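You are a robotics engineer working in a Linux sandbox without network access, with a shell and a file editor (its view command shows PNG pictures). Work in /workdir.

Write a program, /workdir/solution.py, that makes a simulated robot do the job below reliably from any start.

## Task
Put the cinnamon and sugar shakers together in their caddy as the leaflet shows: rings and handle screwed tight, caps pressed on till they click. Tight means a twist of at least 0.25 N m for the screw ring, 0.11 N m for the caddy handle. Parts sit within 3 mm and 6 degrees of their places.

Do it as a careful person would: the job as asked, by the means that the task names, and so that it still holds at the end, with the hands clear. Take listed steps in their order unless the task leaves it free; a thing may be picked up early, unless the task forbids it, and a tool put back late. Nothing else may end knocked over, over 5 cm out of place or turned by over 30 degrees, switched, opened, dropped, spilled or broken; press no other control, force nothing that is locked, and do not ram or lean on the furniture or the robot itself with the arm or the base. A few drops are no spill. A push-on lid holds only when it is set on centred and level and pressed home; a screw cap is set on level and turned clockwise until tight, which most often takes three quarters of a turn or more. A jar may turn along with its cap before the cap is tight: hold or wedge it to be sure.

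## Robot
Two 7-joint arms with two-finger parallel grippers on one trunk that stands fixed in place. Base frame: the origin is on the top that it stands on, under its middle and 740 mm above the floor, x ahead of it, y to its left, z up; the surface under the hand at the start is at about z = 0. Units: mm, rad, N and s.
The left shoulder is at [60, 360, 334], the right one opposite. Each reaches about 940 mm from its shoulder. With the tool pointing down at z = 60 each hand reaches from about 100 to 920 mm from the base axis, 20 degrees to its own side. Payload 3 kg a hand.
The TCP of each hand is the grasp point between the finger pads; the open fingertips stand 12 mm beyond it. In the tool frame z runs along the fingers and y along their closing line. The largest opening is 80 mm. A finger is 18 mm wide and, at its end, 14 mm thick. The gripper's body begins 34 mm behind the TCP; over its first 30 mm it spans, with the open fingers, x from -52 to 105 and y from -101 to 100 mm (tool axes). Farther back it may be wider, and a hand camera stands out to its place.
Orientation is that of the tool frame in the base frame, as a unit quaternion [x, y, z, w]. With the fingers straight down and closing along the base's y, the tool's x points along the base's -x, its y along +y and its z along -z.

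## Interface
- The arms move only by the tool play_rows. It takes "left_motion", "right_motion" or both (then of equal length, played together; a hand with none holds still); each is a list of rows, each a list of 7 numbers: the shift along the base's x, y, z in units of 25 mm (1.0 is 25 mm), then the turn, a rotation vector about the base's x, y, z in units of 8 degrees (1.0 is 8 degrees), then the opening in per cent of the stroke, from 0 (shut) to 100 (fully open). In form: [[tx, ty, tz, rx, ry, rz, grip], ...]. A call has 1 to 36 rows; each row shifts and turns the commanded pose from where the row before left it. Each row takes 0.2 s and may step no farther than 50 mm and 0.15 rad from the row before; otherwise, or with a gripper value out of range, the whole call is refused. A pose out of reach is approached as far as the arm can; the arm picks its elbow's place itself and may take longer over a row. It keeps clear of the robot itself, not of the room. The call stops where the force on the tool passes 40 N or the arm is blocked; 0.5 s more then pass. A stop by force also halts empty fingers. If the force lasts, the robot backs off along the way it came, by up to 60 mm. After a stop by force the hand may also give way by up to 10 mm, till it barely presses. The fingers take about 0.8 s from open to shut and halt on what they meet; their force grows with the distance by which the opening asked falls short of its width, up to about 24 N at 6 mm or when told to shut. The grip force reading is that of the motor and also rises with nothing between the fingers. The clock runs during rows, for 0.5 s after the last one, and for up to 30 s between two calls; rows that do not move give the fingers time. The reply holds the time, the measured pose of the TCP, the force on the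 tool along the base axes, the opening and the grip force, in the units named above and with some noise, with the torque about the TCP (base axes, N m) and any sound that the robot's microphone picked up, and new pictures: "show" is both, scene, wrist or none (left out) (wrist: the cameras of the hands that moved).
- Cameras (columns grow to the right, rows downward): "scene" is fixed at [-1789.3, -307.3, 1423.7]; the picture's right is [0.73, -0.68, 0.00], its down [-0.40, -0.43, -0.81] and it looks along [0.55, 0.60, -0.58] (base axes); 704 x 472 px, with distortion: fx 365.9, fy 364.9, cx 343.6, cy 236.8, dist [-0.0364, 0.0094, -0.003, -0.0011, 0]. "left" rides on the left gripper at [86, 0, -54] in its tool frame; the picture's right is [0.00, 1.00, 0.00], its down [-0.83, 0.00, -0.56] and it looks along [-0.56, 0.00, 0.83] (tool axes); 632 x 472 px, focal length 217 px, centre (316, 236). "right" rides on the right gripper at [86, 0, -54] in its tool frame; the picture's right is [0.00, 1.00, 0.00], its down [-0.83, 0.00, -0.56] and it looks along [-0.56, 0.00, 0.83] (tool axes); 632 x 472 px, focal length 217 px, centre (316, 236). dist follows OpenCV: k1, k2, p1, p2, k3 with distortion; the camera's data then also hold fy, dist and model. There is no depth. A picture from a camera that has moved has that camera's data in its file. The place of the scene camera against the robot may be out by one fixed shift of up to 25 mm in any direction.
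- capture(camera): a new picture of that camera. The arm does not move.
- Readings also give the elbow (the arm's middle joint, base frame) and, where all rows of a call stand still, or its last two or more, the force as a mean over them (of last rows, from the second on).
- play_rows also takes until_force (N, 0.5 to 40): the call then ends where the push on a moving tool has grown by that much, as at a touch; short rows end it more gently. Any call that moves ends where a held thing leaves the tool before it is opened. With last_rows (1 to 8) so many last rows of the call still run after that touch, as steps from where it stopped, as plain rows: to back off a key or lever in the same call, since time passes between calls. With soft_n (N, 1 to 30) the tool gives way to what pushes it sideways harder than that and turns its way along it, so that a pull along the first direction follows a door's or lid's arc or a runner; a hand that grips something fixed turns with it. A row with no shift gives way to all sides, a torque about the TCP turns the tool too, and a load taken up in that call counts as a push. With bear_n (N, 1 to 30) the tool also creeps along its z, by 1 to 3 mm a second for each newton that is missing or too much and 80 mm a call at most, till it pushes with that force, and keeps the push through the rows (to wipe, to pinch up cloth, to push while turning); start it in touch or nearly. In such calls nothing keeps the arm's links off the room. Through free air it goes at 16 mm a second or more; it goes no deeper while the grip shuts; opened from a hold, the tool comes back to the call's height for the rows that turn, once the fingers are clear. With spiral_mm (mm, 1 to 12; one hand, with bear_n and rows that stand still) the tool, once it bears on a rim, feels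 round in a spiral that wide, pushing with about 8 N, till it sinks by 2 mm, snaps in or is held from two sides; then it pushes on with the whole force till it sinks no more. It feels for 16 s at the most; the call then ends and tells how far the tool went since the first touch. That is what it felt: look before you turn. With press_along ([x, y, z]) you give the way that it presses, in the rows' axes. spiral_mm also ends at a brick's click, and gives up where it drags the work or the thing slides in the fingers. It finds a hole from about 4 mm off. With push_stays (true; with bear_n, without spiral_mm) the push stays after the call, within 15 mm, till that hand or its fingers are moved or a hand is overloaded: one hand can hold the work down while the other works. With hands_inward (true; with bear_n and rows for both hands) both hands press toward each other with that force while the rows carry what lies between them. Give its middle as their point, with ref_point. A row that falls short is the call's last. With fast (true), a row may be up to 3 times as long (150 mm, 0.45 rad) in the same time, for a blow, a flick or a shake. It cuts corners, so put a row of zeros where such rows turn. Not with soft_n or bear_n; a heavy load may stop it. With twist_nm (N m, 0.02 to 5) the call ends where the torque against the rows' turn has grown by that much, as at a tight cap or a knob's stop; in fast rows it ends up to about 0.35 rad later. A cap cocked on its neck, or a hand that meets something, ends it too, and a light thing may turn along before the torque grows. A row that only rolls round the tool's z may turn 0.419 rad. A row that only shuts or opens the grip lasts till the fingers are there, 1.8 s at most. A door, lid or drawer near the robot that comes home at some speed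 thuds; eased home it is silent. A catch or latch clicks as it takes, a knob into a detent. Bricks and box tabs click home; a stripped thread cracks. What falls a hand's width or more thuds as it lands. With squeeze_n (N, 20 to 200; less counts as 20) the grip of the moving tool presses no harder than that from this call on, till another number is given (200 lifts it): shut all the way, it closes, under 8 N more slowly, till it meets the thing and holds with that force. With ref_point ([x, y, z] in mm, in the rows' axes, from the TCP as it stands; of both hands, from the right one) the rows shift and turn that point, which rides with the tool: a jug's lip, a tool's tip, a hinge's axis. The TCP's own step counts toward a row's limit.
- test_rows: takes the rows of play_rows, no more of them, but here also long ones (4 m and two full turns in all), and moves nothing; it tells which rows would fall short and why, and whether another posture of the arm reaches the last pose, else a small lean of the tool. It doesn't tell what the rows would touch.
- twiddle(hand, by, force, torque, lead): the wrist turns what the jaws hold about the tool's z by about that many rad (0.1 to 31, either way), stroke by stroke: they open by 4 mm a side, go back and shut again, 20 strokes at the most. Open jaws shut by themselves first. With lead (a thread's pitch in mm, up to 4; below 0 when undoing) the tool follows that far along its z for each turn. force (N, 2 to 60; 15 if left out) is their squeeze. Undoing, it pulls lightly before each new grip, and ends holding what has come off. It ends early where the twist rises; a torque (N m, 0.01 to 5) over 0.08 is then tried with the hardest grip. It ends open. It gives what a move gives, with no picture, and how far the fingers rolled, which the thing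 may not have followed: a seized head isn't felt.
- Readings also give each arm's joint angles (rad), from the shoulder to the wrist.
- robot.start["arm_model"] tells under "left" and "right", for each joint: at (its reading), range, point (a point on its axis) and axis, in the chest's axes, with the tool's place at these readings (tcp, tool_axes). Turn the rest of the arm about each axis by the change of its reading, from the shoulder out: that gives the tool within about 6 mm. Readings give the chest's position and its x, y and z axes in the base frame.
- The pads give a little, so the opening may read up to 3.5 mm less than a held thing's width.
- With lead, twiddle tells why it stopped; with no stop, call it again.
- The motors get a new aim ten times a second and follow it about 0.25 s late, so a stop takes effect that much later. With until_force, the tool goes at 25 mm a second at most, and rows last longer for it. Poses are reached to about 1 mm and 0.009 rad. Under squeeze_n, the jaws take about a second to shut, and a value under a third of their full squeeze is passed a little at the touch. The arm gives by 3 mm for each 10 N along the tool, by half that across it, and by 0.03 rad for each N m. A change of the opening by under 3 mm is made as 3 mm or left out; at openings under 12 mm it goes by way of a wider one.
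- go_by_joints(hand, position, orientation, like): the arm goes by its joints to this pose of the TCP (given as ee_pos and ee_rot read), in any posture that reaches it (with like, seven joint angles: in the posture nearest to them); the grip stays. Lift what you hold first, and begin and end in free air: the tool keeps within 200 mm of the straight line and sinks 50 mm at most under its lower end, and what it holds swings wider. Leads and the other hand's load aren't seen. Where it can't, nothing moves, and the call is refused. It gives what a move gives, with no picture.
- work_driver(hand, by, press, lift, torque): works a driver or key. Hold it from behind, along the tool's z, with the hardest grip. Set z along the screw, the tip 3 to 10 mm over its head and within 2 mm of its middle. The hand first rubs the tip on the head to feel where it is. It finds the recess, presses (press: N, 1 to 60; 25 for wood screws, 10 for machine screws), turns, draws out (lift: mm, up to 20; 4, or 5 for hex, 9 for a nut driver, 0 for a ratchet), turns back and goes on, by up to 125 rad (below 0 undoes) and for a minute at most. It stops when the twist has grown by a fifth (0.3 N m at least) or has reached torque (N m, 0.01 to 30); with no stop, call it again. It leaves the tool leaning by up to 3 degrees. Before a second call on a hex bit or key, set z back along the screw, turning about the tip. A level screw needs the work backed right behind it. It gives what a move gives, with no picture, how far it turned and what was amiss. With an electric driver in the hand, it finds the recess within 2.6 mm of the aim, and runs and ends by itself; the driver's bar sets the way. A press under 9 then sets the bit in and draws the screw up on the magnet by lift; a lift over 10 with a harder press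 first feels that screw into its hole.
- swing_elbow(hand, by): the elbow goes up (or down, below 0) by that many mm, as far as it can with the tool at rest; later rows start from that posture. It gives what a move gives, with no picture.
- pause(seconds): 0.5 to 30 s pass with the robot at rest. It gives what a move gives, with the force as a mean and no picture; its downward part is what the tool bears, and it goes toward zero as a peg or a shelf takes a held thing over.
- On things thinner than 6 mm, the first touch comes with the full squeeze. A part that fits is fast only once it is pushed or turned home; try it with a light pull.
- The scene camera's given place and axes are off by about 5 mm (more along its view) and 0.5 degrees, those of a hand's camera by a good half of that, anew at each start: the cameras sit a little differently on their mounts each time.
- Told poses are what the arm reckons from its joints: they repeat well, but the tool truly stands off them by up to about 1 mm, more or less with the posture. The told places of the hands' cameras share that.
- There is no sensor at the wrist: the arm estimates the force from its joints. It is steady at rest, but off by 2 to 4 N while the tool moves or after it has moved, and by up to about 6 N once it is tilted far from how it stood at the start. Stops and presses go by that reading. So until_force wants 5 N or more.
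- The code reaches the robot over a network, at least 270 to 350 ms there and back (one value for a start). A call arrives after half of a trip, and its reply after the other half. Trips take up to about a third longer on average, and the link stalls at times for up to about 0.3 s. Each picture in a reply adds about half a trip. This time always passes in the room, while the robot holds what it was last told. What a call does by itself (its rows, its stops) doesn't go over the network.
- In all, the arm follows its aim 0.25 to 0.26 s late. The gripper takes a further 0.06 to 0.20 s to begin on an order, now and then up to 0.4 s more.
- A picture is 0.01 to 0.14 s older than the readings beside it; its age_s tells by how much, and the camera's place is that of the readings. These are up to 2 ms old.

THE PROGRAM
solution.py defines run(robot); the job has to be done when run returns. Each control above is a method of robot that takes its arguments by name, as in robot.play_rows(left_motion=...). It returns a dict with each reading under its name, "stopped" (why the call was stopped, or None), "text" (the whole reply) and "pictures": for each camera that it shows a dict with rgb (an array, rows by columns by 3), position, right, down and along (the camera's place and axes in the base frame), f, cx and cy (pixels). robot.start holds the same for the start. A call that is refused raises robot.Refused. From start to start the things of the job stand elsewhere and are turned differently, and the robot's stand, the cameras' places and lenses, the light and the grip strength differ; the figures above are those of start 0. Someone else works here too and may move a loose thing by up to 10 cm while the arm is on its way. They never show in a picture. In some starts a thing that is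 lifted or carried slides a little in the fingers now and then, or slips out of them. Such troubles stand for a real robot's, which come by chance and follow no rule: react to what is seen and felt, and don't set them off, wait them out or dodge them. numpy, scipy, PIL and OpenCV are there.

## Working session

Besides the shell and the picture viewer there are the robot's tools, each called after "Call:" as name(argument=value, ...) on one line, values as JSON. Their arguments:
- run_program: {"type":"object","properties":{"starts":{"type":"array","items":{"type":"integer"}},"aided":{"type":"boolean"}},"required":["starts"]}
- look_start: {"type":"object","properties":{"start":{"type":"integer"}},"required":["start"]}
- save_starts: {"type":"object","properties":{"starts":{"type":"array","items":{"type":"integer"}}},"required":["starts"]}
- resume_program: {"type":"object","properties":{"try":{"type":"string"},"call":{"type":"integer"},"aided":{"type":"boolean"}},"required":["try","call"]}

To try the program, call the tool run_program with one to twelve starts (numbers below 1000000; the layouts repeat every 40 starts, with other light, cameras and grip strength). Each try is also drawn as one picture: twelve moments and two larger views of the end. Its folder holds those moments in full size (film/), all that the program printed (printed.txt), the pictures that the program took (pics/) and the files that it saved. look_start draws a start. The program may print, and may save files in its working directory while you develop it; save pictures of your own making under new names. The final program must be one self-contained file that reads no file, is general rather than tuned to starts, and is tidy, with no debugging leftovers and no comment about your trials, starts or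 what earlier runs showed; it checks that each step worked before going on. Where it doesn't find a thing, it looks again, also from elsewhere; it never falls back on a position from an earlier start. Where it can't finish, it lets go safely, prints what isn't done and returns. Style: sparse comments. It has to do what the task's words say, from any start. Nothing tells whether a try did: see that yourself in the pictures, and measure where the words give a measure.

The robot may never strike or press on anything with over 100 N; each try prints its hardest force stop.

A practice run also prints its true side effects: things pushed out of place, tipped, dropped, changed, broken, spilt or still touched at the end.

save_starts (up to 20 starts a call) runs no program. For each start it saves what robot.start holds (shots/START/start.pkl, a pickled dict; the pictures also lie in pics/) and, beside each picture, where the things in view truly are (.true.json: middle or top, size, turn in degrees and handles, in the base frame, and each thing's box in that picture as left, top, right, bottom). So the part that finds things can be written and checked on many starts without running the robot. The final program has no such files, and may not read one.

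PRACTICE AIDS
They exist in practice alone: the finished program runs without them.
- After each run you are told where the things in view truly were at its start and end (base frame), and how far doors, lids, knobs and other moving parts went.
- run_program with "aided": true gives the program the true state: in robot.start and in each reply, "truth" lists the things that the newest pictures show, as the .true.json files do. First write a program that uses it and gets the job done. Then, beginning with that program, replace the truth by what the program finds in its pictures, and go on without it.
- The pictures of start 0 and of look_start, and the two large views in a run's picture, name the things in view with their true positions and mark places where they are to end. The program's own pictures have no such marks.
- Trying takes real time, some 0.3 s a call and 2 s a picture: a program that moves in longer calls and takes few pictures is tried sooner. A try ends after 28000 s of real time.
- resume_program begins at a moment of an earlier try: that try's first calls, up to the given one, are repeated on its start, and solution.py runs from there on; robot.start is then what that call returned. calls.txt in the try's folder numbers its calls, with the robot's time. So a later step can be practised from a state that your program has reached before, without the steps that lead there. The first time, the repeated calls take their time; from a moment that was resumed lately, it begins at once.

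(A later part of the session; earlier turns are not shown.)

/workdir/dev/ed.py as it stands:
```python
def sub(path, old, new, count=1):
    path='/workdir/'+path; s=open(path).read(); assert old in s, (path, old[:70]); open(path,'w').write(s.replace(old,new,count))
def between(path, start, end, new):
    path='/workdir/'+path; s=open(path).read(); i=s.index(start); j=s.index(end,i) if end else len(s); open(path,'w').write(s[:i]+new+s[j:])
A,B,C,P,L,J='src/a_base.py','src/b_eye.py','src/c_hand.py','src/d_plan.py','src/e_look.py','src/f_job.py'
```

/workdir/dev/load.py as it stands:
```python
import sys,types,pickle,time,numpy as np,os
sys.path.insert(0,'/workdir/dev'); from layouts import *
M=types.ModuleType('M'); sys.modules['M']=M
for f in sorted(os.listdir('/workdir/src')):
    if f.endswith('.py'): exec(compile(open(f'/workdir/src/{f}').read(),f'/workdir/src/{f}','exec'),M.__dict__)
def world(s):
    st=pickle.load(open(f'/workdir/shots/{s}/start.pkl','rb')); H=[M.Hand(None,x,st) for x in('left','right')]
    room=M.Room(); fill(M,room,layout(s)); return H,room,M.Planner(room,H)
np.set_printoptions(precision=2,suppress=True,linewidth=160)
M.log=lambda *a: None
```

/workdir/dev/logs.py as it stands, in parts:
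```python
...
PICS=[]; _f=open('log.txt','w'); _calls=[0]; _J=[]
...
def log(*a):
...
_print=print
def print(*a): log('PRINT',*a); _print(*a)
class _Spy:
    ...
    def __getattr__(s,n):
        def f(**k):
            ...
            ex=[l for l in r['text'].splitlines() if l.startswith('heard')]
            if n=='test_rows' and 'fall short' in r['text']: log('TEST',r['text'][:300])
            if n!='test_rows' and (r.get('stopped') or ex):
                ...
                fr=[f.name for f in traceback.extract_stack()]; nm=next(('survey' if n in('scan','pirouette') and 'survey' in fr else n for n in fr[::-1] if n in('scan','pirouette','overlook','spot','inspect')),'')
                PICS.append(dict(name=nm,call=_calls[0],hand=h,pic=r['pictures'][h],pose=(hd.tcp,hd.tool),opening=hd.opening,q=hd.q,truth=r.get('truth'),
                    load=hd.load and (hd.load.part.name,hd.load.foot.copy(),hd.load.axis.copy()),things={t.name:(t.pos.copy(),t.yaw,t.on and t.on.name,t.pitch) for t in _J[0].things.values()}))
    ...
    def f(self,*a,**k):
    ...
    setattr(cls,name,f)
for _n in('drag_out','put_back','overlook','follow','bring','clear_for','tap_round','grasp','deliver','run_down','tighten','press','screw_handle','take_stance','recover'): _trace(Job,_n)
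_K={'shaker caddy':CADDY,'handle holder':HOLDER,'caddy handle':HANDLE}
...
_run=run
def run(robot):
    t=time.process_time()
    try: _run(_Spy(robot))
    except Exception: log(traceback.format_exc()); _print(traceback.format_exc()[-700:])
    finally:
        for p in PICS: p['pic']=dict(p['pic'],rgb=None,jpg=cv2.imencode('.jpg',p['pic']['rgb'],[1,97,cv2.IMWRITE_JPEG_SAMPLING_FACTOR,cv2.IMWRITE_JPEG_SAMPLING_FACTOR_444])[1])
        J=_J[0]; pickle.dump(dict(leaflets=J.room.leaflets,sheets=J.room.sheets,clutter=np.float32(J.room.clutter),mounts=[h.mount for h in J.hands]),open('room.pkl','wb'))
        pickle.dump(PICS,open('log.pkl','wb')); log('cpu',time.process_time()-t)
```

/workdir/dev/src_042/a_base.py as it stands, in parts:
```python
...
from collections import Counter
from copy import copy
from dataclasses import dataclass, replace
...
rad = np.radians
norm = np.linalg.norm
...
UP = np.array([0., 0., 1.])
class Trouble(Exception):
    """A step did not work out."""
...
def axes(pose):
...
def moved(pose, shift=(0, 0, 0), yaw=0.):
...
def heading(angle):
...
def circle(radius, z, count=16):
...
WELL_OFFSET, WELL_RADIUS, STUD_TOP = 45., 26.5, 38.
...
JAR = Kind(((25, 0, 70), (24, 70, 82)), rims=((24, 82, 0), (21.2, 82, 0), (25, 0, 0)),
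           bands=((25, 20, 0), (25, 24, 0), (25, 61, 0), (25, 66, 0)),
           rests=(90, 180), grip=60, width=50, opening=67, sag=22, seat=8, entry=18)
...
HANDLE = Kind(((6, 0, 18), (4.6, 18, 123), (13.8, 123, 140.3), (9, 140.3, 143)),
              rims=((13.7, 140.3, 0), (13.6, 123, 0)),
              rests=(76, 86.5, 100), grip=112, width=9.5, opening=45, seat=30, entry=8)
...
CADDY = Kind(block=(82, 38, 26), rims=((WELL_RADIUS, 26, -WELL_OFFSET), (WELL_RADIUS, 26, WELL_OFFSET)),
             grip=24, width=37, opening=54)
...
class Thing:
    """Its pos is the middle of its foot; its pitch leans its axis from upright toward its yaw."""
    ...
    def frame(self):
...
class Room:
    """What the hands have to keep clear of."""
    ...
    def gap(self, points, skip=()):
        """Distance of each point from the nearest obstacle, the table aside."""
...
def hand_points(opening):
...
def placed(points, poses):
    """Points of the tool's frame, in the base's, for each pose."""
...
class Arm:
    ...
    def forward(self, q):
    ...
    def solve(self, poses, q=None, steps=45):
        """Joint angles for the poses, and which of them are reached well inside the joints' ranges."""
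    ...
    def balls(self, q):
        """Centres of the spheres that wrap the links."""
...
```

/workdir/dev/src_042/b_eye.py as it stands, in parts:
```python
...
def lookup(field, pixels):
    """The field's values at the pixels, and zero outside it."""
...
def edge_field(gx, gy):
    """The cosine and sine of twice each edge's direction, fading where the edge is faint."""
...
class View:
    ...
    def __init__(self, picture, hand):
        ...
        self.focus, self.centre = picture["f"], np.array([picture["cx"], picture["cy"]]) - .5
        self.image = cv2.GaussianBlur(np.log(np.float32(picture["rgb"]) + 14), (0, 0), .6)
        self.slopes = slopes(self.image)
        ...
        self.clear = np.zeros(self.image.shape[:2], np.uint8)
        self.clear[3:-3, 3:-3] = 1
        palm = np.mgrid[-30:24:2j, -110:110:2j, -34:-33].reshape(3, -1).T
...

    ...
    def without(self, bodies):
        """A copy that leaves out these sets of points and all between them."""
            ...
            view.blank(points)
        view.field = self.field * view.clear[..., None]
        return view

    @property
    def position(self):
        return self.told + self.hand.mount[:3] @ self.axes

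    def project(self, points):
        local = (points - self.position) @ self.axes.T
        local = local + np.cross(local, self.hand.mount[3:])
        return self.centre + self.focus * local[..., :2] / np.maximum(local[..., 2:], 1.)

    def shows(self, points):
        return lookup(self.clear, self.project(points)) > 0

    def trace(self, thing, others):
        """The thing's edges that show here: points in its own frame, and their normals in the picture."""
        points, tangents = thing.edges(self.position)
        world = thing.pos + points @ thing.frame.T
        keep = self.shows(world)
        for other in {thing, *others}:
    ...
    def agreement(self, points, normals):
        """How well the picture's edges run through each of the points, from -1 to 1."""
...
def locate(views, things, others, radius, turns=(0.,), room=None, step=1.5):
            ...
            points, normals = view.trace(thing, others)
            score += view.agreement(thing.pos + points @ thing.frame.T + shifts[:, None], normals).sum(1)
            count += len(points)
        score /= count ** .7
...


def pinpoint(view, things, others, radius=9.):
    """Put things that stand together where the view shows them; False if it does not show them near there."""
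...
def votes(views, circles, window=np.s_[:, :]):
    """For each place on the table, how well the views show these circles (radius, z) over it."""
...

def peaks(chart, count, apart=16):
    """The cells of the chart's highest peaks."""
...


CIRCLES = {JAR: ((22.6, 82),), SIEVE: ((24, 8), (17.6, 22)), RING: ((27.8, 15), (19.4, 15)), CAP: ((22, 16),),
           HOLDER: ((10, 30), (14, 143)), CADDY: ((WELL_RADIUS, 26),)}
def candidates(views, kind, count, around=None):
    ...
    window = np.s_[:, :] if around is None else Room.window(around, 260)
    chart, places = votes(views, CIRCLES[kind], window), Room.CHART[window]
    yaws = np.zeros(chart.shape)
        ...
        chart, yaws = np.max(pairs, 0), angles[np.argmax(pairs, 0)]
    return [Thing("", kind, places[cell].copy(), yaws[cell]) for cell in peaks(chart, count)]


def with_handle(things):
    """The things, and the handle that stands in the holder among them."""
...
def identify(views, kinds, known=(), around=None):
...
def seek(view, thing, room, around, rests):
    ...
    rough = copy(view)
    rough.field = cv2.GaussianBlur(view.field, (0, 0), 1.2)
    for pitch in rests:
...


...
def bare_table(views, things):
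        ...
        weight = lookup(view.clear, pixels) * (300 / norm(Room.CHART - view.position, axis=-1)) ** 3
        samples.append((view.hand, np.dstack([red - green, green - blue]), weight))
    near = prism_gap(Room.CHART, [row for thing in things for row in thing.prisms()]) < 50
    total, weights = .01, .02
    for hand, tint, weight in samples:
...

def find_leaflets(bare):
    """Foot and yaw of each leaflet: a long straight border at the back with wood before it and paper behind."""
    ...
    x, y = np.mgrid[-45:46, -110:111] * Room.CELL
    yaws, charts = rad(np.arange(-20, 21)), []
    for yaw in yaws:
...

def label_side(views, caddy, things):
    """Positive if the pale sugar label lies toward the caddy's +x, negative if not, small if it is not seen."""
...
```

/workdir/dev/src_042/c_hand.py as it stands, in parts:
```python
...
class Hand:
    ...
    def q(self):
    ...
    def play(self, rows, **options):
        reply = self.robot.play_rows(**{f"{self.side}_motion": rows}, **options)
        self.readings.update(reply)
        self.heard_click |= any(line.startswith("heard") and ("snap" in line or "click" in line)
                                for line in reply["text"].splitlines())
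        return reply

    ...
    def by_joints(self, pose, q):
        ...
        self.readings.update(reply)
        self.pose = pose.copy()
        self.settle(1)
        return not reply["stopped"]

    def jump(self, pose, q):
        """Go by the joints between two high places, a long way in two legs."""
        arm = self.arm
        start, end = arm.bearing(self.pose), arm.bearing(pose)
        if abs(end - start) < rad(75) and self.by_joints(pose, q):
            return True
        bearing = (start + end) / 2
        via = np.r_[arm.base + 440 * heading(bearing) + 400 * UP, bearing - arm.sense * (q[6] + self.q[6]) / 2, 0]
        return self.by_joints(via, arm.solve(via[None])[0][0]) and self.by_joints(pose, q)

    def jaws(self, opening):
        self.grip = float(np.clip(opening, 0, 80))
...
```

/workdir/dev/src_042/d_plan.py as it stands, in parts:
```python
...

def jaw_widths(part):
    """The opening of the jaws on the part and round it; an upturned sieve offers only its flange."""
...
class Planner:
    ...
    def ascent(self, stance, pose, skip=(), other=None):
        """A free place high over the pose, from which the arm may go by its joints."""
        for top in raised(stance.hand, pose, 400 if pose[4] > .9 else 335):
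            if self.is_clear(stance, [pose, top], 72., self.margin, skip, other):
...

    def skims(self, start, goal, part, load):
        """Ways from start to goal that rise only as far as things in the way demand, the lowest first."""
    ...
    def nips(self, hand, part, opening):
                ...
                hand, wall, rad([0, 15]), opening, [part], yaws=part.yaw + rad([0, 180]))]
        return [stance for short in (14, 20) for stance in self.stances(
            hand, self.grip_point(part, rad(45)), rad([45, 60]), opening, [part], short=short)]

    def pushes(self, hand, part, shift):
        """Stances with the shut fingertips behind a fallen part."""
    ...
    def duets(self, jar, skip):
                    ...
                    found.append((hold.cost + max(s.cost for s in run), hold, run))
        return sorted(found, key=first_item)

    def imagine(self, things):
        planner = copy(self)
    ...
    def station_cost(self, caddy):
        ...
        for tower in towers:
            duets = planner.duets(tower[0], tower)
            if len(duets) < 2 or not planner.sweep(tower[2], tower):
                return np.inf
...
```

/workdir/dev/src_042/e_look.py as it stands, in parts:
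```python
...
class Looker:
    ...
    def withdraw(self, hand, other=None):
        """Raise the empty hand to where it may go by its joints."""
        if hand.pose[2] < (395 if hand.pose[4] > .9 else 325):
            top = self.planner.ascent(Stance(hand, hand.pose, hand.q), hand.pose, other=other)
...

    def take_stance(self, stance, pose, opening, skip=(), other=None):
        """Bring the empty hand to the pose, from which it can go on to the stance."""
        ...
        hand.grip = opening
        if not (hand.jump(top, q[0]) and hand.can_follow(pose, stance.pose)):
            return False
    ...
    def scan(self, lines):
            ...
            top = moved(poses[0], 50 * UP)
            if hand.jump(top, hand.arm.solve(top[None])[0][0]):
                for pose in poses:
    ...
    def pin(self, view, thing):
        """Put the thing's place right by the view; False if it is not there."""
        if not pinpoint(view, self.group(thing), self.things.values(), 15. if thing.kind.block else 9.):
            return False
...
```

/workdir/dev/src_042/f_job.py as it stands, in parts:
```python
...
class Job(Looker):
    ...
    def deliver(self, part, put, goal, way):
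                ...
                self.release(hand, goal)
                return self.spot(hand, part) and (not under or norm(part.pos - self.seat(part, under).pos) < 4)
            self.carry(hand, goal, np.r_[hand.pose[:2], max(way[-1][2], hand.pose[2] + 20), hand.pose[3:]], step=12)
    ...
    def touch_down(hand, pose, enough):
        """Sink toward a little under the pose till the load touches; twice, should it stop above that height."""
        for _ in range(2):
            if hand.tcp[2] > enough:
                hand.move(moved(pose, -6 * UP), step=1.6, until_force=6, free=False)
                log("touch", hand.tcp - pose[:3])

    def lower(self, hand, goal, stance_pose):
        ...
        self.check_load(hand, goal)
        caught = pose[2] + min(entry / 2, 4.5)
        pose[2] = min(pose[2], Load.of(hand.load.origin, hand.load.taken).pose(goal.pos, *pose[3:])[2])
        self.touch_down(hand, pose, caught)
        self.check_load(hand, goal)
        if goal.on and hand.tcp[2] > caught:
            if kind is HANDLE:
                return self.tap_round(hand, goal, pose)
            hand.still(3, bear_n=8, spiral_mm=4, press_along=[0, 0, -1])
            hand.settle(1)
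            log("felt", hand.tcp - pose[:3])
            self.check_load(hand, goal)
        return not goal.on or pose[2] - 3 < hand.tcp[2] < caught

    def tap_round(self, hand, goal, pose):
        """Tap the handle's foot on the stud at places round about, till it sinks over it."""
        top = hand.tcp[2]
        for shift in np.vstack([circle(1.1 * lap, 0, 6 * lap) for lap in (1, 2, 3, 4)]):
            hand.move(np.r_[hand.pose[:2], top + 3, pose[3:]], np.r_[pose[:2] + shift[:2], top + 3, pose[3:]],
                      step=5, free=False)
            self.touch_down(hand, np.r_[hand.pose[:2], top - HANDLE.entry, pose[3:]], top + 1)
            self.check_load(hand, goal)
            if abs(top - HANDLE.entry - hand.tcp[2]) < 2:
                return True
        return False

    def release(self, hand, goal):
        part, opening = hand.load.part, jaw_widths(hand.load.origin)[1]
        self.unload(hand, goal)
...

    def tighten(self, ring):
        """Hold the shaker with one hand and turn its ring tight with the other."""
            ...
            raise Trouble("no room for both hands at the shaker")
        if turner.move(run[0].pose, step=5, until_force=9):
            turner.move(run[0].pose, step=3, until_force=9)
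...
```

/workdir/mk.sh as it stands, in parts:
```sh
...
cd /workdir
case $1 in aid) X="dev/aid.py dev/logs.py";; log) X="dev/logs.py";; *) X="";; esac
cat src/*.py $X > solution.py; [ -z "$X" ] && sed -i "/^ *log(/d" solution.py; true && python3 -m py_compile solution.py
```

```bash
cd /workdir/dev && cat > e50.py <<'E'
from ed import *
# --- memory
between(B,'''        self.image = cv2.GaussianBlur(np.log''','''        self.clear[3:-3''','''        self.rgb, self.blur = picture["rgb"], 0.
        self.clear = np.zeros(self.rgb.shape[:2], np.uint8)
''')
sub(B,'''        view.field = self.field * view.clear[..., None]
        return view

''','''        return view

    @property
    @lru_cache(5)
    def image(self):
        return cv2.GaussianBlur(np.log(np.float32(self.rgb) + 14), (0, 0), .6)

    @property
    @lru_cache(4)
    def slopes(self):
        return slopes(self.image)

    @property
    @lru_cache(4)
    def field(self):
        field = edge_field(*self.slopes) * self.clear[..., None]
        return cv2.GaussianBlur(field, (0, 0), self.blur) if self.blur else field

''')
sub(B,'''    rough.field = cv2.GaussianBlur(view.field, (0, 0), 1.2)''','''    rough.blur = 1.2''')
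sub(B,'''            score += view.agreement(thing.pos + points @ thing.frame.T + shifts[:, None], normals).sum(1)
''','''            score += np.concatenate([view.agreement(thing.pos + points @ thing.frame.T + some[:, None], normals).sum(1)
                                     for some in np.array_split(shifts, len(shifts) // 1300 + 1)])
''')
sub(B,'''def peaks(chart''','''def best_of(angles, chart_at):
    """For each cell, the highest value that the chart takes at any of the angles, and that angle."""
    best, which = -np.inf, 0.
    for angle in angles:
        chart = chart_at(angle)
        best, which = np.maximum(best, chart), np.where(chart > best, angle, which)
    return best, which


def peaks(chart''')
between(B,'''    chart, places = votes(views''','''    return [Thing("", kind, places''','''    singles, places = np.float32(votes(views, CIRCLES[kind], window)), Room.CHART[window]
    cells = np.dstack(np.indices(singles.shape)[::-1])

    def pairs(yaw):
        apart = heading(yaw)[1::-1] * WELL_OFFSET / Room.CELL
        return np.minimum(lookup(singles, cells + apart), lookup(singles, cells - apart))

    chart, yaws = best_of(rad(np.arange(0, 180, 3)), pairs) if kind is CADDY else (singles, np.zeros(singles.shape))
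''')
between(B,'''    yaws, charts = rad(np.arange(-20, 21)), []''','''def label_side''','''
    def lines(yaw):
        line = (np.abs(x * np.cos(yaw) + y * np.sin(yaw)) < 4) & (np.abs(y * np.cos(yaw) - x * np.sin(yaw)) < 210)
        return cv2.filter2D(border, -1, np.float32(line / line.sum()), borderType=cv2.BORDER_CONSTANT)

    best, yaws = best_of(rad(np.arange(-20, 21)), lines)
    best = best * (np.abs(Room.CHART[:, :1, 0] - 470) < 140)
    log("leaflets", [best[cell] for cell in peaks(best, 2, 400)])
    return [(Room.CORNER + Room.CELL * np.array([row, column - 100, 0]), yaws[row, column])
            for row, column in peaks(best, 2, 400) if best[row, column] > .08]


''')
sub(B,'''        samples.append((view.hand, np.dstack([red - green, green - blue]), weight))''','''        samples.append((view.hand, np.float16(np.dstack([red - green, green - blue])), np.float16(weight)))''')
between(B,'''    total, weights = .01, .02''','''def find_leaflets''','''    total, weights = np.full(Room.SHAPE, .01), np.full(Room.SHAPE, .02)
    for hand, tint, weight in samples:
        wood = np.median(np.vstack([t[near & (w > .2)] for h, t, w in samples if h is hand]).astype(float), axis=0)
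        total += weight * (norm(tint - wood, axis=-1) < .45 * norm(wood))
        weights += weight
    return total / weights


''')
# --- joint moves
sub(C,'''        reply = self.robot.play_rows(**{f"{self.side}_motion": rows}, **options)
        self.readings''','''        try:
            reply = self.robot.play_rows(**{f"{self.side}_motion": rows}, **options)
        except self.robot.Refused as refusal:
            raise Trouble(refusal) from None
        self.readings''')
between(C,'''        self.pose = pose.copy()
        self.settle(1)
        return not reply''','''    def jaws(''','''        self.pose = pose.copy()
        self.settle(1)
        if reply["stopped"]:
            self.rise_and_level()
        return not reply["stopped"]

    def rise_and_level(self):
        """Bring the jaws' line back to level after a stop that left it aslant."""
        roll = Rotation.from_matrix(axes(self.pose) @ self.aim.T).as_rotvec()
        self.play([[0, 0, .2, *roll / 16 / rad(8), self.grip / .8]] * 16)
        self.take_bearings()

''')
sub(P,'''def jaw_widths(part)''','''def headroom(pose):
    """The height from which a hand at that tilt may go by its joints."""
    return 335 + 45 * abs(pose[4])


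def jaw_widths(part)''')
sub(P,'''raised(stance.hand, pose, 400 if pose[4] > .9 else 335):''','''raised(stance.hand, pose, headroom(pose)):''')
sub(P,'''    def skims(self''','''    def hops(self, hand, pose, q):
        """Clear ways to the pose by the joints, as poses with their joint angles, the most direct first."""
        arm = hand.arm
        for shares, height in [([], 0), *product(([.5], [0, .5], [0, .5, 1]), (400, 520))]:
            start, end = np.array([[arm.bearing(hand.pose), hand.q[6]], [arm.bearing(pose), q[6]]])
            vias = [np.r_[arm.base + 440 * heading(bearing) + height * UP, bearing - arm.sense * wrist, 0]
                    for bearing, wrist in start + np.outer(shares, end - start)]
            angles = [hand.q, *(arm.solve(via[None])[0][0] for via in vias), q]
            path = np.vstack([np.linspace(*leg, 12) for leg in zip(angles, angles[1:])])
            tcp, tool, _, _ = arm.forward(path)
            gaps = np.minimum(self.room.gap(hand_points(80.)[::2] @ tool.swapaxes(1, 2) + tcp[:, None]).min(1),
                              (self.room.gap(arm.balls(path)) - Arm.RADII)[:, Arm.LOWER].min(1))
            if gaps.min() > min(35, gaps[0] - 4, gaps[-1] - 4) and (shares or abs(end - start)[0] < rad(75)):
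                yield zip([*vias, pose], angles[1:])

    def skims(self''')
between(L,'''        if hand.pose[2] < (395''','''    def take_stance''','''        if hand.pose[2] < headroom(hand.pose) - 10:
            top = self.planner.ascent(Stance(hand, hand.pose, hand.q), hand.pose, other=other)
            hand.move(raised(hand, hand.pose, 400)[0] if top is None else top)

    def jump(self, hand, pose, q):
        """Go by the joints from one high place to another; False if there is no way."""
        return any(all(hand.by_joints(*leg) for leg in way) for way in self.planner.hops(hand, pose, q))

    def park(self, hand):
        rest = self.planner.parked[hand]
        if norm(hand.pose[:3] - rest.pose[:3]) > 20:
            self.withdraw(hand)
            if not self.jump(hand, rest.pose, rest.q):
                hand.move(raised(hand, hand.pose, 520)[0])
                self.jump(hand, rest.pose, rest.q)

''')
sub(L,'hand.jump(top, q[0])','self.jump(hand, top, q[0])')
sub(L,'hand.jump(top, hand.arm','self.jump(hand, top, hand.arm')
# --- caddy fit
sub(L,'''        if not pinpoint(view, self.group(thing)''','''        for part in self.group(thing)[1:] if thing.kind is CADDY else ():
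            place = round((part.pos - thing.pos) @ heading(thing.yaw) / WELL_OFFSET)
            part.pos = thing.pos + place * WELL_OFFSET * heading(thing.yaw) + part.pos * UP
        if not pinpoint(view, self.group(thing)''')
sub(J,'under).pos) < 4)','under).pos) < 6)')
# --- handle
sub(J,'''Sink toward a little under the pose till''','''Sink toward the pose till''')
sub(J,'hand.move(moved(pose, -6 * UP), step=1.6, until_force=6, free=False)\n                log("touch"','hand.move(pose, step=1.6, until_force=6, free=False)\n                log("touch"')
between(J,'''        caught = pose[2] + min(entry''','''    def release(''','''        caught = pose[2] + min(entry / 2, 4.5)
        pose[2] = min(pose[2], Load.of(hand.load.origin, hand.load.taken).pose(goal.pos, *pose[3:])[2])
        if goal.on and kind is HANDLE:
            return self.slip_over_stud(hand, goal, pose, caught + 1)
        self.touch_down(hand, moved(pose, -6 * UP), caught)
        self.check_load(hand, goal)
        if goal.on and hand.tcp[2] > caught:
            hand.still(3, bear_n=8, spiral_mm=4, press_along=[0, 0, -1])
            hand.settle(1)
            log("felt", hand.tcp - pose[:3])
            self.check_load(hand, goal)
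        return not goal.on or pose[2] - 3 < hand.tcp[2] < caught

    def slip_over_stud(self, hand, goal, pose, caught):
        """Tap the handle's foot on the stud, at places round about, till it is over it but short of the thread."""
        self.touch_down(hand, moved(pose, 3 * UP), caught)
        top = hand.tcp[2]
        for shift in np.vstack([circle(1.1 * lap, 0, 6 * lap) for lap in (1, 2, 3, 4)]):
            self.check_load(hand, goal)
            if hand.tcp[2] < max(caught, top - 3.5):
                return True
            over = np.r_[pose[:2] + shift[:2], top + 3, pose[3:]]
            hand.move(np.r_[hand.pose[:2], over[2:]], over, step=5, free=False)
            self.touch_down(hand, moved(over, -8.5 * UP), top + 1)
        return False

''')
# --- nips
between(P,'''        return [stance for short in (14, 20)''','''    def pushes''','''        return [replace(stance, cost=stance.cost + 2 * short) for short in (10, 14, 18) for tilt in rad([30, 45, 60])
                for stance in self.stances(hand, self.grip_point(part, tilt), [tilt], opening, [part], short=short)]

''')
# --- duets
sub(P,'''        return sorted(found, key=first_item)

    def imagine''','''        for cost, hold, run in sorted(found, key=first_item):
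            if (self.ascent(hold, moved(hold.pose, 70 * UP)) is not None
                    and self.ascent(run[0], backed(run[0].pose, 70.), skip, hold) is not None):
                yield cost, hold, run

    def imagine''')
sub(P,'''            duets = planner.duets(tower[0], tower)
''','''            duets = list(islice(planner.duets(tower[0], tower), 2))
''')
between(J,'''    def tighten(self, ring):''','''        if turner.move(run[0].pose, step=5''','''    def duets(self, jar, tower):
        """Ways to hold the shaker and turn its ring: as things stand, with loose parts moved aside, and close to things."""
        yield from islice(self.planner.duets(jar, tower), 4)
        for _, hold, run in islice(self.planner.thorough().without(self.planner.loose()).duets(jar, tower), 4):
            points = placed(hand_points(72.), np.array([s.pose for s in (hold, *run)])).reshape(-1, 3)
            for thing in self.planner.in_way(points):
                self.bring(thing, avoid=points)
        yield from islice(self.planner.thorough().duets(jar, tower), 10)

    def tighten(self, ring):
        """Hold the shaker with one hand and turn its ring tight with the other."""
        tower = self.planner.tower(ring)
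        jar = next(t for t in tower if t.kind is JAR)
        for _, hold, run in self.duets(jar, tower):
            holder, turner = hold.hand, run[0].hand
            if not self.take_stance(hold, moved(hold.pose, 70 * UP), 76.):
                continue
            if holder.move(hold.pose, step=5, until_force=9):
                holder.move(hold.pose, step=3, until_force=9)
            if (norm(holder.tcp - hold.pose[:3]) < 3
                    and self.take_stance(run[0], backed(run[0].pose, 70.), 70., tower, hold)):
                break
            holder.travel(moved(holder.pose, 70 * UP), step=18)
        else:
            raise Trouble("no room for both hands at the shaker")
''')
between(J,'''def run(robot):''',None,'''def run(robot):
    job = Job(robot)
    try:
        job.assemble()
        print("The shakers stand assembled in their caddy.")
    except Trouble as trouble:
        print(f"Not finished: {trouble}")
        with suppress(Trouble):
            job.recover()
    for hand in job.hands:
        with suppress(Trouble):
            job.park(hand)
''')
sub(A,'from copy import copy','from contextlib import suppress\nfrom copy import copy')
sub('dev/logs.py',"'tap_round'","'slip_over_stud'")
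sub('dev/logs.py',"""PICS.append(dict(name=nm,call=_calls[0],hand=h,pic=r['pictures'][h],""","""pc=r['pictures'][h]
                PICS.append(dict(name=nm,call=_calls[0],hand=h,pic=dict(pc,rgb=None,jpg=cv2.imencode('.jpg',pc['rgb'],[1,97,cv2.IMWRITE_JPEG_SAMPLING_FACTOR,cv2.IMWRITE_JPEG_SAMPLING_FACTOR_444])[1]),""")
between('dev/logs.py',"        for p in PICS: p['pic']=dict","        J=_J[0]; pickle","")
sub('dev/logs.py',"log('cpu',time.process_time()-t)","log('cpu',time.process_time()-t,'MB',__import__('resource').getrusage(0).ru_maxrss//1024)")
sub('dev/logs.py',"            if n=='test_rows' and","            if n=='go_by_joints' and 0: log('JOINTS',k['hand'],np.round(k['position']))\n            if n=='test_rows' and")
E
python3 e50.py && cd .. && ./mk.sh log && cd dev && cat t12.py | head -40
```

```text
from vis import *
KINDS=[M.CADDY,M.HOLDER]+2*[M.JAR,M.SIEVE,M.RING,M.CAP]
for n in sys.argv[1:] or RUNS:
    R=Run(n); V=R.survey(); T=true_things(R.truth); H=list(R.hands.values()); t0=time.process_time()
    def err(F):
        o=[]
        for f in F:
            t=min((t for t in T if t.kind is f.kind),key=lambda t:M.norm(t.pos-f.pos)); o.append(M.norm((t.pos-f.pos)[:2]))
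        return np.array(o).round(1)
    F=M.identify(V[:10],KINDS); print(n,'pass1',err(F),round(time.process_time()-t0,1))
    b=M.bare_table(V[:10],F)
    print('  leaf',[((f+96.5*M.heading(y))[:2].round(),round(np.degrees(y))-90) for f,y in M.find_leaflets(b)],[(t['centre'][:2],t['yaw']) for t in R.truth if t['name']=='leaflet'])
    F+=[M.Thing('',M.HANDLE,t.pos+[0,0,5]) for t in F if t.kind is M.HOLDER]
    M.calibrate(V,H,F); m=np.r_[H[0].mount,H[1].mount]; print('  cal',err(F),round(time.process_time()-t0,1))
    F=M.identify(V,KINDS); print('  pass2',err(F),round(time.process_time()-t0,1))
    c=next(t for t in F if t.kind is M.CADDY); tc=next(t for t in T if t.kind is M.CADDY)
    print('  label',round(M.label_side(V,c,F),2),np.degrees(M.wrap(c.yaw-tc.yaw)).round(1),'warm',[(min(T,key=lambda t:M.norm(t.pos-f.pos)).name[:6],round(float(M.warmth(M.nearest(V,f.pos,6),f)),2)) for f in F if f.kind in(M.JAR,M.SIEVE,M.CAP)])
    print('  mount diff',(m-true_cal(R,V))*np.tile([1,1,1,200,200,200],2))
```

```bash
cd /workdir/dev && cat > e51.py <<'E'
from ed import *
between(J,'''        for _, hold, run in islice(self.planner.thorough().without''','''        yield from islice(self.planner.thorough().duets''','''        close = self.planner.thorough()
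        for _, hold, run in islice(close.without(close.loose()).duets(jar, tower), 1):
            points = placed(hand_points(72.), np.array([s.pose for s in (hold, *run)])).reshape(-1, 3)
            for thing in self.planner.in_way(points):
                self.bring(thing, avoid=points)
''')
sub(J,'yield from islice(self.planner.thorough().duets(jar, tower), 10)','yield from islice(close.duets(jar, tower), 10)')
E
python3 e51.py; cat > t29.py <<'E'
from vis import *
import resource
KINDS=[M.CADDY,M.HOLDER]+2*[M.JAR,M.SIEVE,M.RING,M.CAP]
mb=lambda: resource.getrusage(0).ru_maxrss//1024
for n in sys.argv[1:]:
    R=Run(n); R.P=R.P[:R.ns]; print('loaded',mb()); V=R.survey(); T=true_things(R.truth); H=list(R.hands.values()); t0=time.process_time()
    def err(F): return np.array([min(M.norm((t.pos-f.pos)[:2]) for t in T if t.kind is f.kind) for f in F]).round(1)
    F=M.identify(V[:10],KINDS); print(n,'pass1',err(F),round(time.process_time()-t0,1),mb())
    b=M.bare_table(V[:10],M.with_handle(F))
    print('  leaf',[((f+96.5*M.heading(y))[:2].round(),round(np.degrees(y))-90) for f,y in M.find_leaflets(b)],mb())
    M.calibrate(V,H,M.with_handle(F)); F=M.identify(V,KINDS); M.calibrate(V,H,M.with_handle(F)); print('  pass2',err(F),round(time.process_time()-t0,1),mb())
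    b=M.bare_table(V,M.with_handle(F)); print(mb(),round(time.process_time()-t0,1))
E
python3 t29.py 042_start131 042_start137; python3 t18.py 042_start131 042_start133 042_start138 042_start139
```

```text
loaded 148
042_start131 pass1 [1.1 0.6 1.5 0.5 0.3 2.4 2.3 0.4 1.5 3. ] 9.3 244
  leaf [(array([592., 341.]), -88), (array([ 624., -488.]), -90)] 244
  pass2 [0.2 0.4 0.4 0.5 0.8 0.7 0.1 0.9 0.2 1.7] 36.1 250
261 37.2
loaded 261
042_start137 pass1 [3.7 2.6 3.3 1.7 2.6 2.7 3.2 2.1 1.1 1.3] 8.3 261
  leaf [(array([ 570., -730.]), -90), (array([528., -63.]), -94)] 261
  pass2 [1.3 1.  1.  0.6 1.3 1.3 1.5 1.1 1.  0.7] 33.3 261
265 34.4
caddy        n  6 score 0.75 min 0.67 (042_start131:18) err 0.7 max 1.4 (042_start131:18) dz 0.0
cap          n  8 score 0.73 min 0.60 (042_start138:47) err 0.9 max 1.8 (042_start133:47) dz 0.0
cap on       n 24 score 0.70 min 0.58 (042_start138:50) err 0.8 max 2.1 (042_start138:46) dz 0.0
handle on    n 16 score 0.67 min 0.51 (042_start131:57) err 0.8 max 1.5 (042_start139:51) dz 0.0
load cap     n  8 score 0.56 min 0.46 (042_start131:45) err 0.7 max 1.4 (042_start139:42) dz 0.7
load handle  n  3 score 0.60 min 0.54 (042_start139:52) err 0.7 max 0.8 (042_start133:53) dz 0.7
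load ring    n  8 score 0.67 min 0.59 (042_start138:38) err 0.7 max 1.2 (042_start138:33) dz 1.3
load shaker  n  8 score 0.64 min 0.47 (042_start138:24) err 0.8 max 1.3 (042_start131:25) dz 1.5
load sieve   n  9 score 0.64 min 0.53 (042_start138:27) err 0.6 max 1.2 (042_start131:28) dz 0.6
ring         n  8 score 0.79 min 0.65 (042_start138:32) err 0.6 max 0.9 (042_start138:32) dz 0.0
ring on      n 24 score 0.68 min 0.55 (042_start138:41) err 0.7 max 1.3 (042_start139:35) dz 0.0
seat caddy   n 12 score 0.70 min 0.55 (042_start133:53) err 0.7 max 1.4 (042_start131:25) dz 0.0
seat ring    n  8 score 0.75 min 0.71 (042_start133:48) err 0.6 max 1.0 (042_start133:48) dz 0.0
seat shaker  n  9 score 0.77 min 0.70 (042_start138:30) err 0.5 max 0.9 (042_start131:32) dz 0.0
seat sieve   n  8 score 0.75 min 0.60 (042_start138:38) err 0.5 max 0.9 (042_start131:35) dz 0.0
shaker       n  8 score 0.69 min 0.56 (042_start138:20) err 0.6 max 1.4 (042_start138:23) dz 0.0
shaker on    n  8 score 0.71 min 0.58 (042_start131:26) err 0.7 max 1.1 (042_start131:26) dz 0.0
sieve        n  8 score 0.70 min 0.64 (042_start133:29) err 0.7 max 1.0 (042_start139:28) dz 0.0
sieve on     n  8 score 0.69 min 0.58 (042_start133:31) err 0.6 max 1.2 (042_start139:27) dz 0.0
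```

```bash
cd /workdir && grep -h -B1 "TEST\|REFUSED" runs/03[3-9]*/log.txt runs/04*/log.txt | grep -v "^--" | cut -c1-210 | awk '!s[substr($0,index($0," "))]++' | head -60
```

```text
[135] TAKE_STANCE left:[ 334. -379.   23.] y-250 t15  
[138] TEST left hand would fall short: row 1, 2, 3 (row 1: the arm would meet the other arm; short by 130.0 mm and 0.0 rad; another posture of the arm reaches the last pose)
[351]    go_by_joints left [513.1, 138.0, 305.0] [-2.8, 1.2, -0.8] stopped (left hand): the force on the tool passed its limit at 142 N (the readings are from after the stop); t []
[351] REFUSED play_rows row 1 steps farther than a row can; nothing moved
[261] TAKE_STANCE left:[ 395. -121.   60.] y-145 t83  
[262] REFUSED go_by_joints it found no way there; nothing moved
[263] TAKE_STANCE left:[ 396. -121.   60.] y-137 t83  
[265] TEST left hand would fall short: row 1, 2, 3 (row 1: the arm would meet the other arm; short by 133.0 mm and 0.0 rad; another posture of the arm reaches the last pose)
[280] TAKE_STANCE right:[445. 237.  60.] y177 t83  
[285] TEST right hand would fall short: row 1, 2, 3 (row 1: the arm would meet the other arm; short by 114.0 mm and 0.0 rad; another posture of the arm reaches the last pose)
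[287] TEST right hand would fall short: row 1, 2, 3 (row 1: the arm would meet the other arm; short by 115.0 mm and 0.0 rad; another posture of the arm reaches the last pose)
[255] TAKE_STANCE right:[296.  31.  60.] y133 t83  
[261] TEST right hand would fall short: row 1, 2, 3 (row 1: the arm would meet the other arm; short by 108.0 mm and 0.0 rad; another posture of the arm reaches the last pose)
```

```bash
cd /workdir/dev && cat > t30.py <<'E'
from mc import *
res={}
for s in range(int(sys.argv[1]),40,2):
    H,room,P=world(s); c=room.things['caddy']; t0=time.time()
    here=P.station_cost(c)+max(0,-c.pos[1]-220)/10; inway=[]; st=c
    if here>=11:
        S=P.stations(c)
        if not S: print(s,'NO STATION',here); continue
        st,inway=S[0]
    things=[st]+[t for t in room.things.values() if t.kind in (M.HANDLE,M.HOLDER)]; towers=[]
    for side in(-1,1):
        well=st.pos+side*45*M.heading(st.yaw)
        towers.append([M.Thing(f'{side} {n}',k,well+M.UP*f) for n,(k,f) in enumerate(((M.JAR,8),(M.SIEVE,84),(M.RING,78.5)))])
    Q=P.imagine(things+towers[0]+towers[1]); D=[list(islice(Q.duets(t[0],t),8)) for t in towers]
    lf=min(room.leaflets,key=lambda l:abs(l[1])); 
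    print(s,'here',round(here,1),'->',st.pos[:2],round(np.degrees(st.yaw)),len(inway),'leaf',round(lf[0]-137),round(lf[1]),[[(round(d[0]),d[1].hand.side[0]) for d in x[:3]]+[len(x)] for x in D],round(time.time()-t0),flush=True)
    res[s]=[[(d[1].hand.side,d[1].pose,d[1].q,Q.ascent(d[1],M.moved(d[1].pose,70*M.UP))) for d in x] for x in D]
pickle.dump(res,open(f'duets{sys.argv[1]}.pkl','wb'))
E
export OMP_NUM_THREADS=1 OPENBLAS_NUM_THREADS=1; (python3 t30.py 0 > o0.txt 2>&1 &  python3 t30.py 1 > o1.txt 2>&1; wait); sort -n o0.txt o1.txt | sed 's/np.float64//g'
```

```text
             ~~~~~~~~~~~~~~~~^^^^^^^^^^
    S=P.stations(c)
    handle = self.room.things["handle"].pos
  File "/workdir/dev/t30.py", line 7, in <module>
  File "/workdir/src/d_plan.py", line 427, in stations
0 here inf -> [400. 100.] 80 0 leaf 477 -25 [[(7, 'r'), (7, 'r'), (8, 'l'), 7], [(8, 'r'), (8, 'r'), (8, 'r'), 4]] 14
KeyError: 'handle'
Traceback (most recent call last):
1 here inf -> [ 340. -120.] 80 0 leaf 413 28 [[(8, 'l'), (8, 'l'), (8, 'r'), 5], [(8, 'r'), (9, 'r'), (10, 'l'), 7]] 14
2 here inf -> [360. -60.] 80 0 leaf 479 -60 [[(7, 'l'), (7, 'l'), (7, 'r'), 8], [(6, 'r'), (6, 'r'), (6, 'l'), 8]] 8
3 here inf -> [ 340. -140.] 80 0 leaf 495 -197 [[(7, 'l'), (8, 'r'), (9, 'r'), 5], [(6, 'l'), (6, 'r'), (7, 'l'), 8]] 21
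4 here inf -> [400.   0.] 120 0 leaf 511 -86 [[(7, 'l'), (7, 'l'), (9, 'l'), 4], [(6, 'l'), (6, 'l'), (7, 'l'), 8]] 20
5 here inf -> [360. -60.] 80 0 leaf 484 29 [[(6, 'l'), (7, 'l'), (7, 'r'), 8], [(6, 'r'), (6, 'r'), (6, 'l'), 8]] 12
6 here inf -> [380. -40.] 80 0 leaf 501 -56 [[(7, 'r'), (7, 'r'), (8, 'l'), 8], [(7, 'l'), (7, 'l'), (9, 'l'), 4]] 9
7 here inf -> [340.  80.] 100 0 leaf 478 -22 [[(6, 'r'), (7, 'r'), (7, 'l'), 7], [(6, 'r'), (7, 'r'), (8, 'l'), 8]] 8
9 here inf -> [300.   0.] 20 0 leaf 481 100 [[(6, 'r'), (7, 'r'), (7, 'r'), 8], [(5, 'r'), (6, 'r'), (7, 'r'), 4]] 17
11 here inf -> [340. 120.] 100 0 leaf 494 339 [[(7, 'r'), (7, 'r'), (7, 'r'), 4], [(7, 'r'), (7, 'r'), (8, 'r'), 6]] 11
13 here inf -> [380. -80.] 120 0 leaf 493 -106 [[(7, 'l'), (7, 'l'), (8, 'l'), 4], [(5, 'l'), (6, 'l'), (6, 'l'), 8]] 10
15 here 10.3 -> [ 280. -103.] -100 0 leaf 506 -105 [[(10, 'r'), (10, 'r'), (11, 'l'), 6], [(7, 'r'), (8, 'r'), (9, 'r'), 6]] 3
17 here inf -> [460. 280.] 80 0 leaf 432 -58 [[(8, 'r'), (9, 'r'), (9, 'r'), 3], [(8, 'l'), (8, 'l'), (10, 'l'), 4]] 23
19 here 10.7 -> [293. -18.] -100 0 leaf 485 -28 [[(10, 'l'), (11, 'l'), (11, 'r'), 3], [(9, 'r'), (11, 'r'), (12, 'l'), 5]] 4
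21 here inf -> [360.  60.] 100 0 leaf 457 -32 [[(7, 'l'), (7, 'l'), (7, 'l'), 8], [(7, 'r'), (7, 'r'), (8, 'r'), 8]] 10
23 here inf -> [ 260. -100.] 80 0 leaf 498 -162 [[(8, 'r'), (8, 'r'), (8, 'r'), 5], [(8, 'r'), (9, 'l'), (9, 'r'), 3]] 22
25 here 13.7 -> [ 340. -100.] 80 0 leaf 484 29 [[(6, 'l'), (7, 'l'), (8, 'r'), 8], [(7, 'l'), (7, 'l'), (7, 'r'), 6]] 24
27 here inf -> [360. -80.] 100 0 leaf 432 162 [[(6, 'l'), (7, 'l'), (7, 'l'), 8], [(8, 'l'), (8, 'l'), (9, 'r'), 8]] 23
29 here inf -> [ 360. -100.] 100 0 leaf 521 -94 [[(7, 'l'), (7, 'l'), (7, 'l'), 6], [(6, 'l'), (7, 'l'), (7, 'l'), 8]] 9
31 here inf -> [300. 180.] 100 0 leaf 526 -280 [[(6, 'l'), (6, 'l'), (7, 'l'), 8], [(8, 'l'), (9, 'l'), (13, 'l'), 5]] 26
33 here inf -> [300.  20.] 120 0 leaf 461 -71 [[(6, 'l'), (7, 'l'), (8, 'l'), 7], [(7, 'l'), (7, 'l'), (10, 'l'), 7]] 14
35 here 15.7 -> [ 340. -100.] 80 0 leaf 493 -31 [[(6, 'l'), (7, 'l'), (8, 'r'), 8], [(7, 'l'), (7, 'l'), (7, 'r'), 6]] 12
37 here 9.1 -> [292. -10.] -90 0 leaf 520 37 [[(7, 'l'), (9, 'l'), (9, 'l'), 6], [(7, 'r'), (9, 'r'), (11, 'r'), 7]] 6
39 here inf -> [320.  20.] 140 0 leaf 485 59 [[(5, 'l'), (6, 'l'), (7, 'l'), 7], [(7, 'l'), (7, 'l'), (9, 'l'), 5]] 10
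```

```bash
cd /workdir && cat > dev/x7.py <<'E'
def _body(self):
    import re
    out=[]
    for hand in self.hands: hand.travel(np.r_[hand.pose[:2], 420, hand.pose[3:]])
    for hand in self.hands:
        other=self.planner.other(hand); self.park(other); s=np.sign(other.arm.base[1])
        for tilt,rel in ((83,135),(83,175),(45,150),(0,0),(0,90),(-35,-20)):
            yaw=rad(rel)*s if rel else 0.
            start=np.array([420,0,440,yaw,rad(tilt)]); start[:3]+=axes(start)[:,2]*[1,1,0]*207
            cands=[moved(start,yaw=k*2*np.pi) for k in(-1,0,1)]; q,ok=hand.arm.solve(np.array(cands))
            if not ok.any(): _print('no ik',hand.side,tilt,rel); continue
            i=int(np.argmax(ok))
            if not self.jump(hand,cands[i],q[i]): _print('no jump',hand.side,tilt,rel); continue
            for phi in (15,35,55,75):
                for wz in (120,220,300,380,460,540):
                    d=heading(-s*rad(phi)); back=axes(start)[:,2]*207
                    a=np.r_[other.arm.base+d*380+wz*UP+back,hand.pose[3:]]; b=moved(a,-d*300)
                    if a[2]<30: continue
                    pre=spaced([hand.pose,a],150.,.8); poses=np.vstack([pre,spaced([a,b],15.,.8)])
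                    t=self.robot.test_rows(**{hand.side+'_motion':hand.rows(poses)})['text']
                    m=re.search(r'\(row (\d+): ([^;]*); short by ([\d.]+) mm',t)
                    out.append((hand.side,tilt,rel,phi,wz,hand.q,other.q,poses,len(pre),m and (int(m[1]),m[2],float(m[3]))))
    pickle.dump(out,open('selfcol.pkl','wb'))
Job.assemble=_body
E
cat src/*.py dev/logs.py dev/x7.py > solution.py; sed -i 's/^            if n==.test_rows. and .fall short.*$//' solution.py; python3 -m py_compile solution.py
```

```text
(no output)
```

Call:
run_program(starts=[0], aided=true)

```text
start 0: the program ran to its end; ended at 124 s after 260 calls; force stops 0; side effects: none; picture: runs/044_start0/film.png
truly, at the start (base frame, mm): shaker caddy middle [160.0, -85.0, 19.0], turned 173.0 degrees; cinnamon shaker middle [208.0, 18.0, 41.0], turned 31.0 degrees; gold sieve middle [390.0, 230.0, 12.0], turned -134.0 degrees; sugar shaker middle [239.0, 212.0, 41.0], turned 22.0 degrees; silver sieve middle [239.0, -251.0, 12.0], turned 9.0 degrees; screw ring middle [385.0, -143.0, 7.0], turned 73.0 degrees; brown cap middle [303.0, -9.0, 8.0], turned -49.0 degrees; screw ring middle [304.0, 104.0, 7.0], turned 163.0 degrees; white cap middle [297.0, -95.0, 8.0], turned 135.0 degrees; caddy handle middle [269.0, 357.0, 77.0], turned 76.0 degrees; leaflet middle [574.0, -21.0, 133.0], turned -95.0 degrees; candied cherry middle [373.0, -495.0, 14.0], turned 20.0 degrees; candied orange middle [374.0, -563.0, 12.0], turned -15.0 degrees; fruit dish middle [317.0, -530.0, 6.0], turned -90.0 degrees; candied pumpkin strip middle [319.0, -562.0, 11.0], turned 9.0 degrees; candied orange middle [261.0, -497.0, 12.0], turned 18.0 degrees
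truly, at the end (base frame, mm): shaker caddy middle [160.0, -85.0, 19.0], turned 173.0 degrees; cinnamon shaker middle [208.0, 18.0, 41.0], turned 31.0 degrees; gold sieve middle [390.0, 230.0, 12.0], turned -134.0 degrees; sugar shaker middle [239.0, 212.0, 41.0], turned 22.0 degrees; silver sieve middle [239.0, -251.0, 12.0], turned 9.0 degrees; screw ring middle [385.0, -143.0, 7.0], turned 73.0 degrees; brown cap middle [303.0, -9.0, 8.0], turned -49.0 degrees; screw ring middle [304.0, 104.0, 7.0], turned 163.0 degrees; white cap middle [297.0, -95.0, 8.0], turned 135.0 degrees; caddy handle middle [269.0, 357.0, 77.0], turned 76.0 degrees; fruit dish middle [317.0, -1030.0, 6.0], turned -90.0 degrees; candied orange middle [319.0, -1064.0, 12.0], turned 21.0 degrees
The shakers stand assembled in their caddy.
```

```bash
cd /workdir/dev && cat > t31.py <<'E'
from mc import *
from collections import Counter
D=pickle.load(open('/workdir/runs/044_start0/selfcol.pkl','rb')); H,room,P=world(0); HH={h.side:h for h in H}
print(len(D),Counter(d[-1] and d[-1][1] for d in D))
rows=[]
for side,tilt,rel,phi,wz,q,oq,poses,npre,m in D:
    if not m or 'other arm' not in m[1] or m[0]<=npre: continue
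    h=HH[side]; o=P.other(h); p=poses[m[0]-1].copy(); d=poses[-1]-poses[-2]; d/=M.norm(d); p-=d*min(m[2],15)
    st=M.Stance(h,np.r_[h.arm.forward(q[None])[0][0],p[3:]],q)
    qq,ok=h.arm.solve(p[None],st.guess(p[None]))
    pts=M.placed(M.hand_points(80.),p[None]); low=h.arm.balls(qq)[:,4:]
    gh=P.gap_to_shoulders(h,pts).min(); gl=(P.gap_to_shoulders(h,low)-M.Arm.RADII[4:]).min()
    rows.append((side,tilt,rel,phi,wz,p,qq,oq,pts[0],low[0],gh,gl))
pickle.dump(rows,open('sc.pkl','wb'))
for side in HH:
  for tr in sorted({r[1:3] for r in rows}):
    print(side,tr,' | '.join(f'{phi}: '+' '.join(f'{r[4]}={min(r[10:12]):.0f}{"h" if r[10]<r[11] else "l"}' for r in rows if r[0]==side and r[1:3]==tr and r[3]==phi) for phi in(15,35,55,75)))
E
python3 t31.py
```

```text
240 Counter({'the arm would meet the other arm': 214, "the arm would meet the robot's body": 26})
left (-35, -20) 15: 220=-6l 300=5l 380=-13l 460=-40l 540=-11l | 35: 220=-8l 300=19l 380=8l 460=-32l 540=11h | 55: 220=-32l 300=-9l 380=-13l 460=-41l 540=-6h | 75: 300=-46l 380=-43h 460=-18l 540=-38h
left (0, 0) 15: 380=-34l 460=6h 540=6h | 35: 300=-9l 380=-6h 460=-22h 540=-16h | 55: 380=-41h 460=-2h 540=4h | 75: 380=-64h 460=-29h 540=-26h
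left (0, 90) 15: 380=-23h 460=8h 540=10h | 35: 300=-9h 380=-30h 460=-14h 540=-10h | 55: 300=-18l 380=-18h 460=-9h 540=-4h | 75: 380=-39l 460=-35h 540=-28h
left (45, 150) 15: 220=2l 300=29l 380=15l 460=-27l 540=-11l | 35: 220=-6l 300=21l 380=16l 460=-32l 540=-12l | 55: 220=-24l 300=0l 380=-7l 460=-44l 540=-20l | 75: 220=-37l 300=-43l 380=-39l 460=-32l 540=-30l
left (83, 135) 15: 220=-11l 300=-0l 380=9l 460=-19l 540=-30l | 35: 220=-31l 300=32l 380=39l 460=-17l 540=-5l | 55: 220=-39l 300=12l 380=18l 460=-26l 540=-10l | 75: 220=-58l 300=-30l 380=-25l 460=-41l 540=-17l
left (83, 175) 15: 220=-39l 300=29l 380=38l 460=-16l 540=-2l | 35: 220=-39l 300=21l 380=30l 460=-26l 540=-11l | 55: 220=-58l 300=-23l 380=-9l 460=-44l 540=-24l | 75: 220=-72l 300=-41l 380=-19l 460=-62l 540=-35l
right (-35, -20) 15: 220=-13l 300=-3l 380=-8l 460=-44l 540=-15l | 35: 220=-6l 300=21l 380=10l 460=-30l 540=13h | 55: 220=-19l 300=6l 380=-4l 460=-31l 540=5h | 75: 300=-29l 380=-32h 460=-13h 540=-28h
right (0, 0) 15: 380=-22l 460=3h 540=2h | 35: 300=-7l 380=-3h 460=-8h 540=-2h | 55: 300=-15h 380=-34h 460=4h 540=8h | 75: 380=-53h 460=-15h 540=-15h
right (0, 90) 15: 380=-23h 460=6h 540=5h | 35: 300=-9h 380=-29h 460=-4h 540=0h | 55: 300=-10l 380=-9h 460=1h 540=4h | 75: 300=-32l 380=-26l 460=-23h 540=-19h
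right (45, 150) 15: 220=-1l 300=25l 380=7l 460=-23l 540=-11l | 35: 220=-0l 300=27l 380=20l 460=-30l 540=-10l | 55: 220=-12l 300=12l 380=4l 460=-40l 540=-18l | 75: 220=-41l 300=-28l 380=-25l 460=-26l 540=-29l
right (83, 135) 15: 220=-12l 300=-1l 380=12l 460=-8l 540=-30l | 35: 220=-17l 300=35l 380=39l 460=-15l 540=-3l | 55: 220=-47l 300=21l 380=25l 460=-22l 540=-9l | 75: 220=-60l 300=-19l 380=-10l 460=-35l 540=-18l
right (83, 175) 15: 220=-31l 300=27l 380=35l 460=-16l 540=-0l | 35: 220=-45l 300=26l 380=33l 460=-22l 540=-9l | 55: 220=-52l 300=-8l 380=4l 460=-42l 540=-24l | 75: 220=-76l 300=-39l 380=-18l 460=-61l 540=-35l
```

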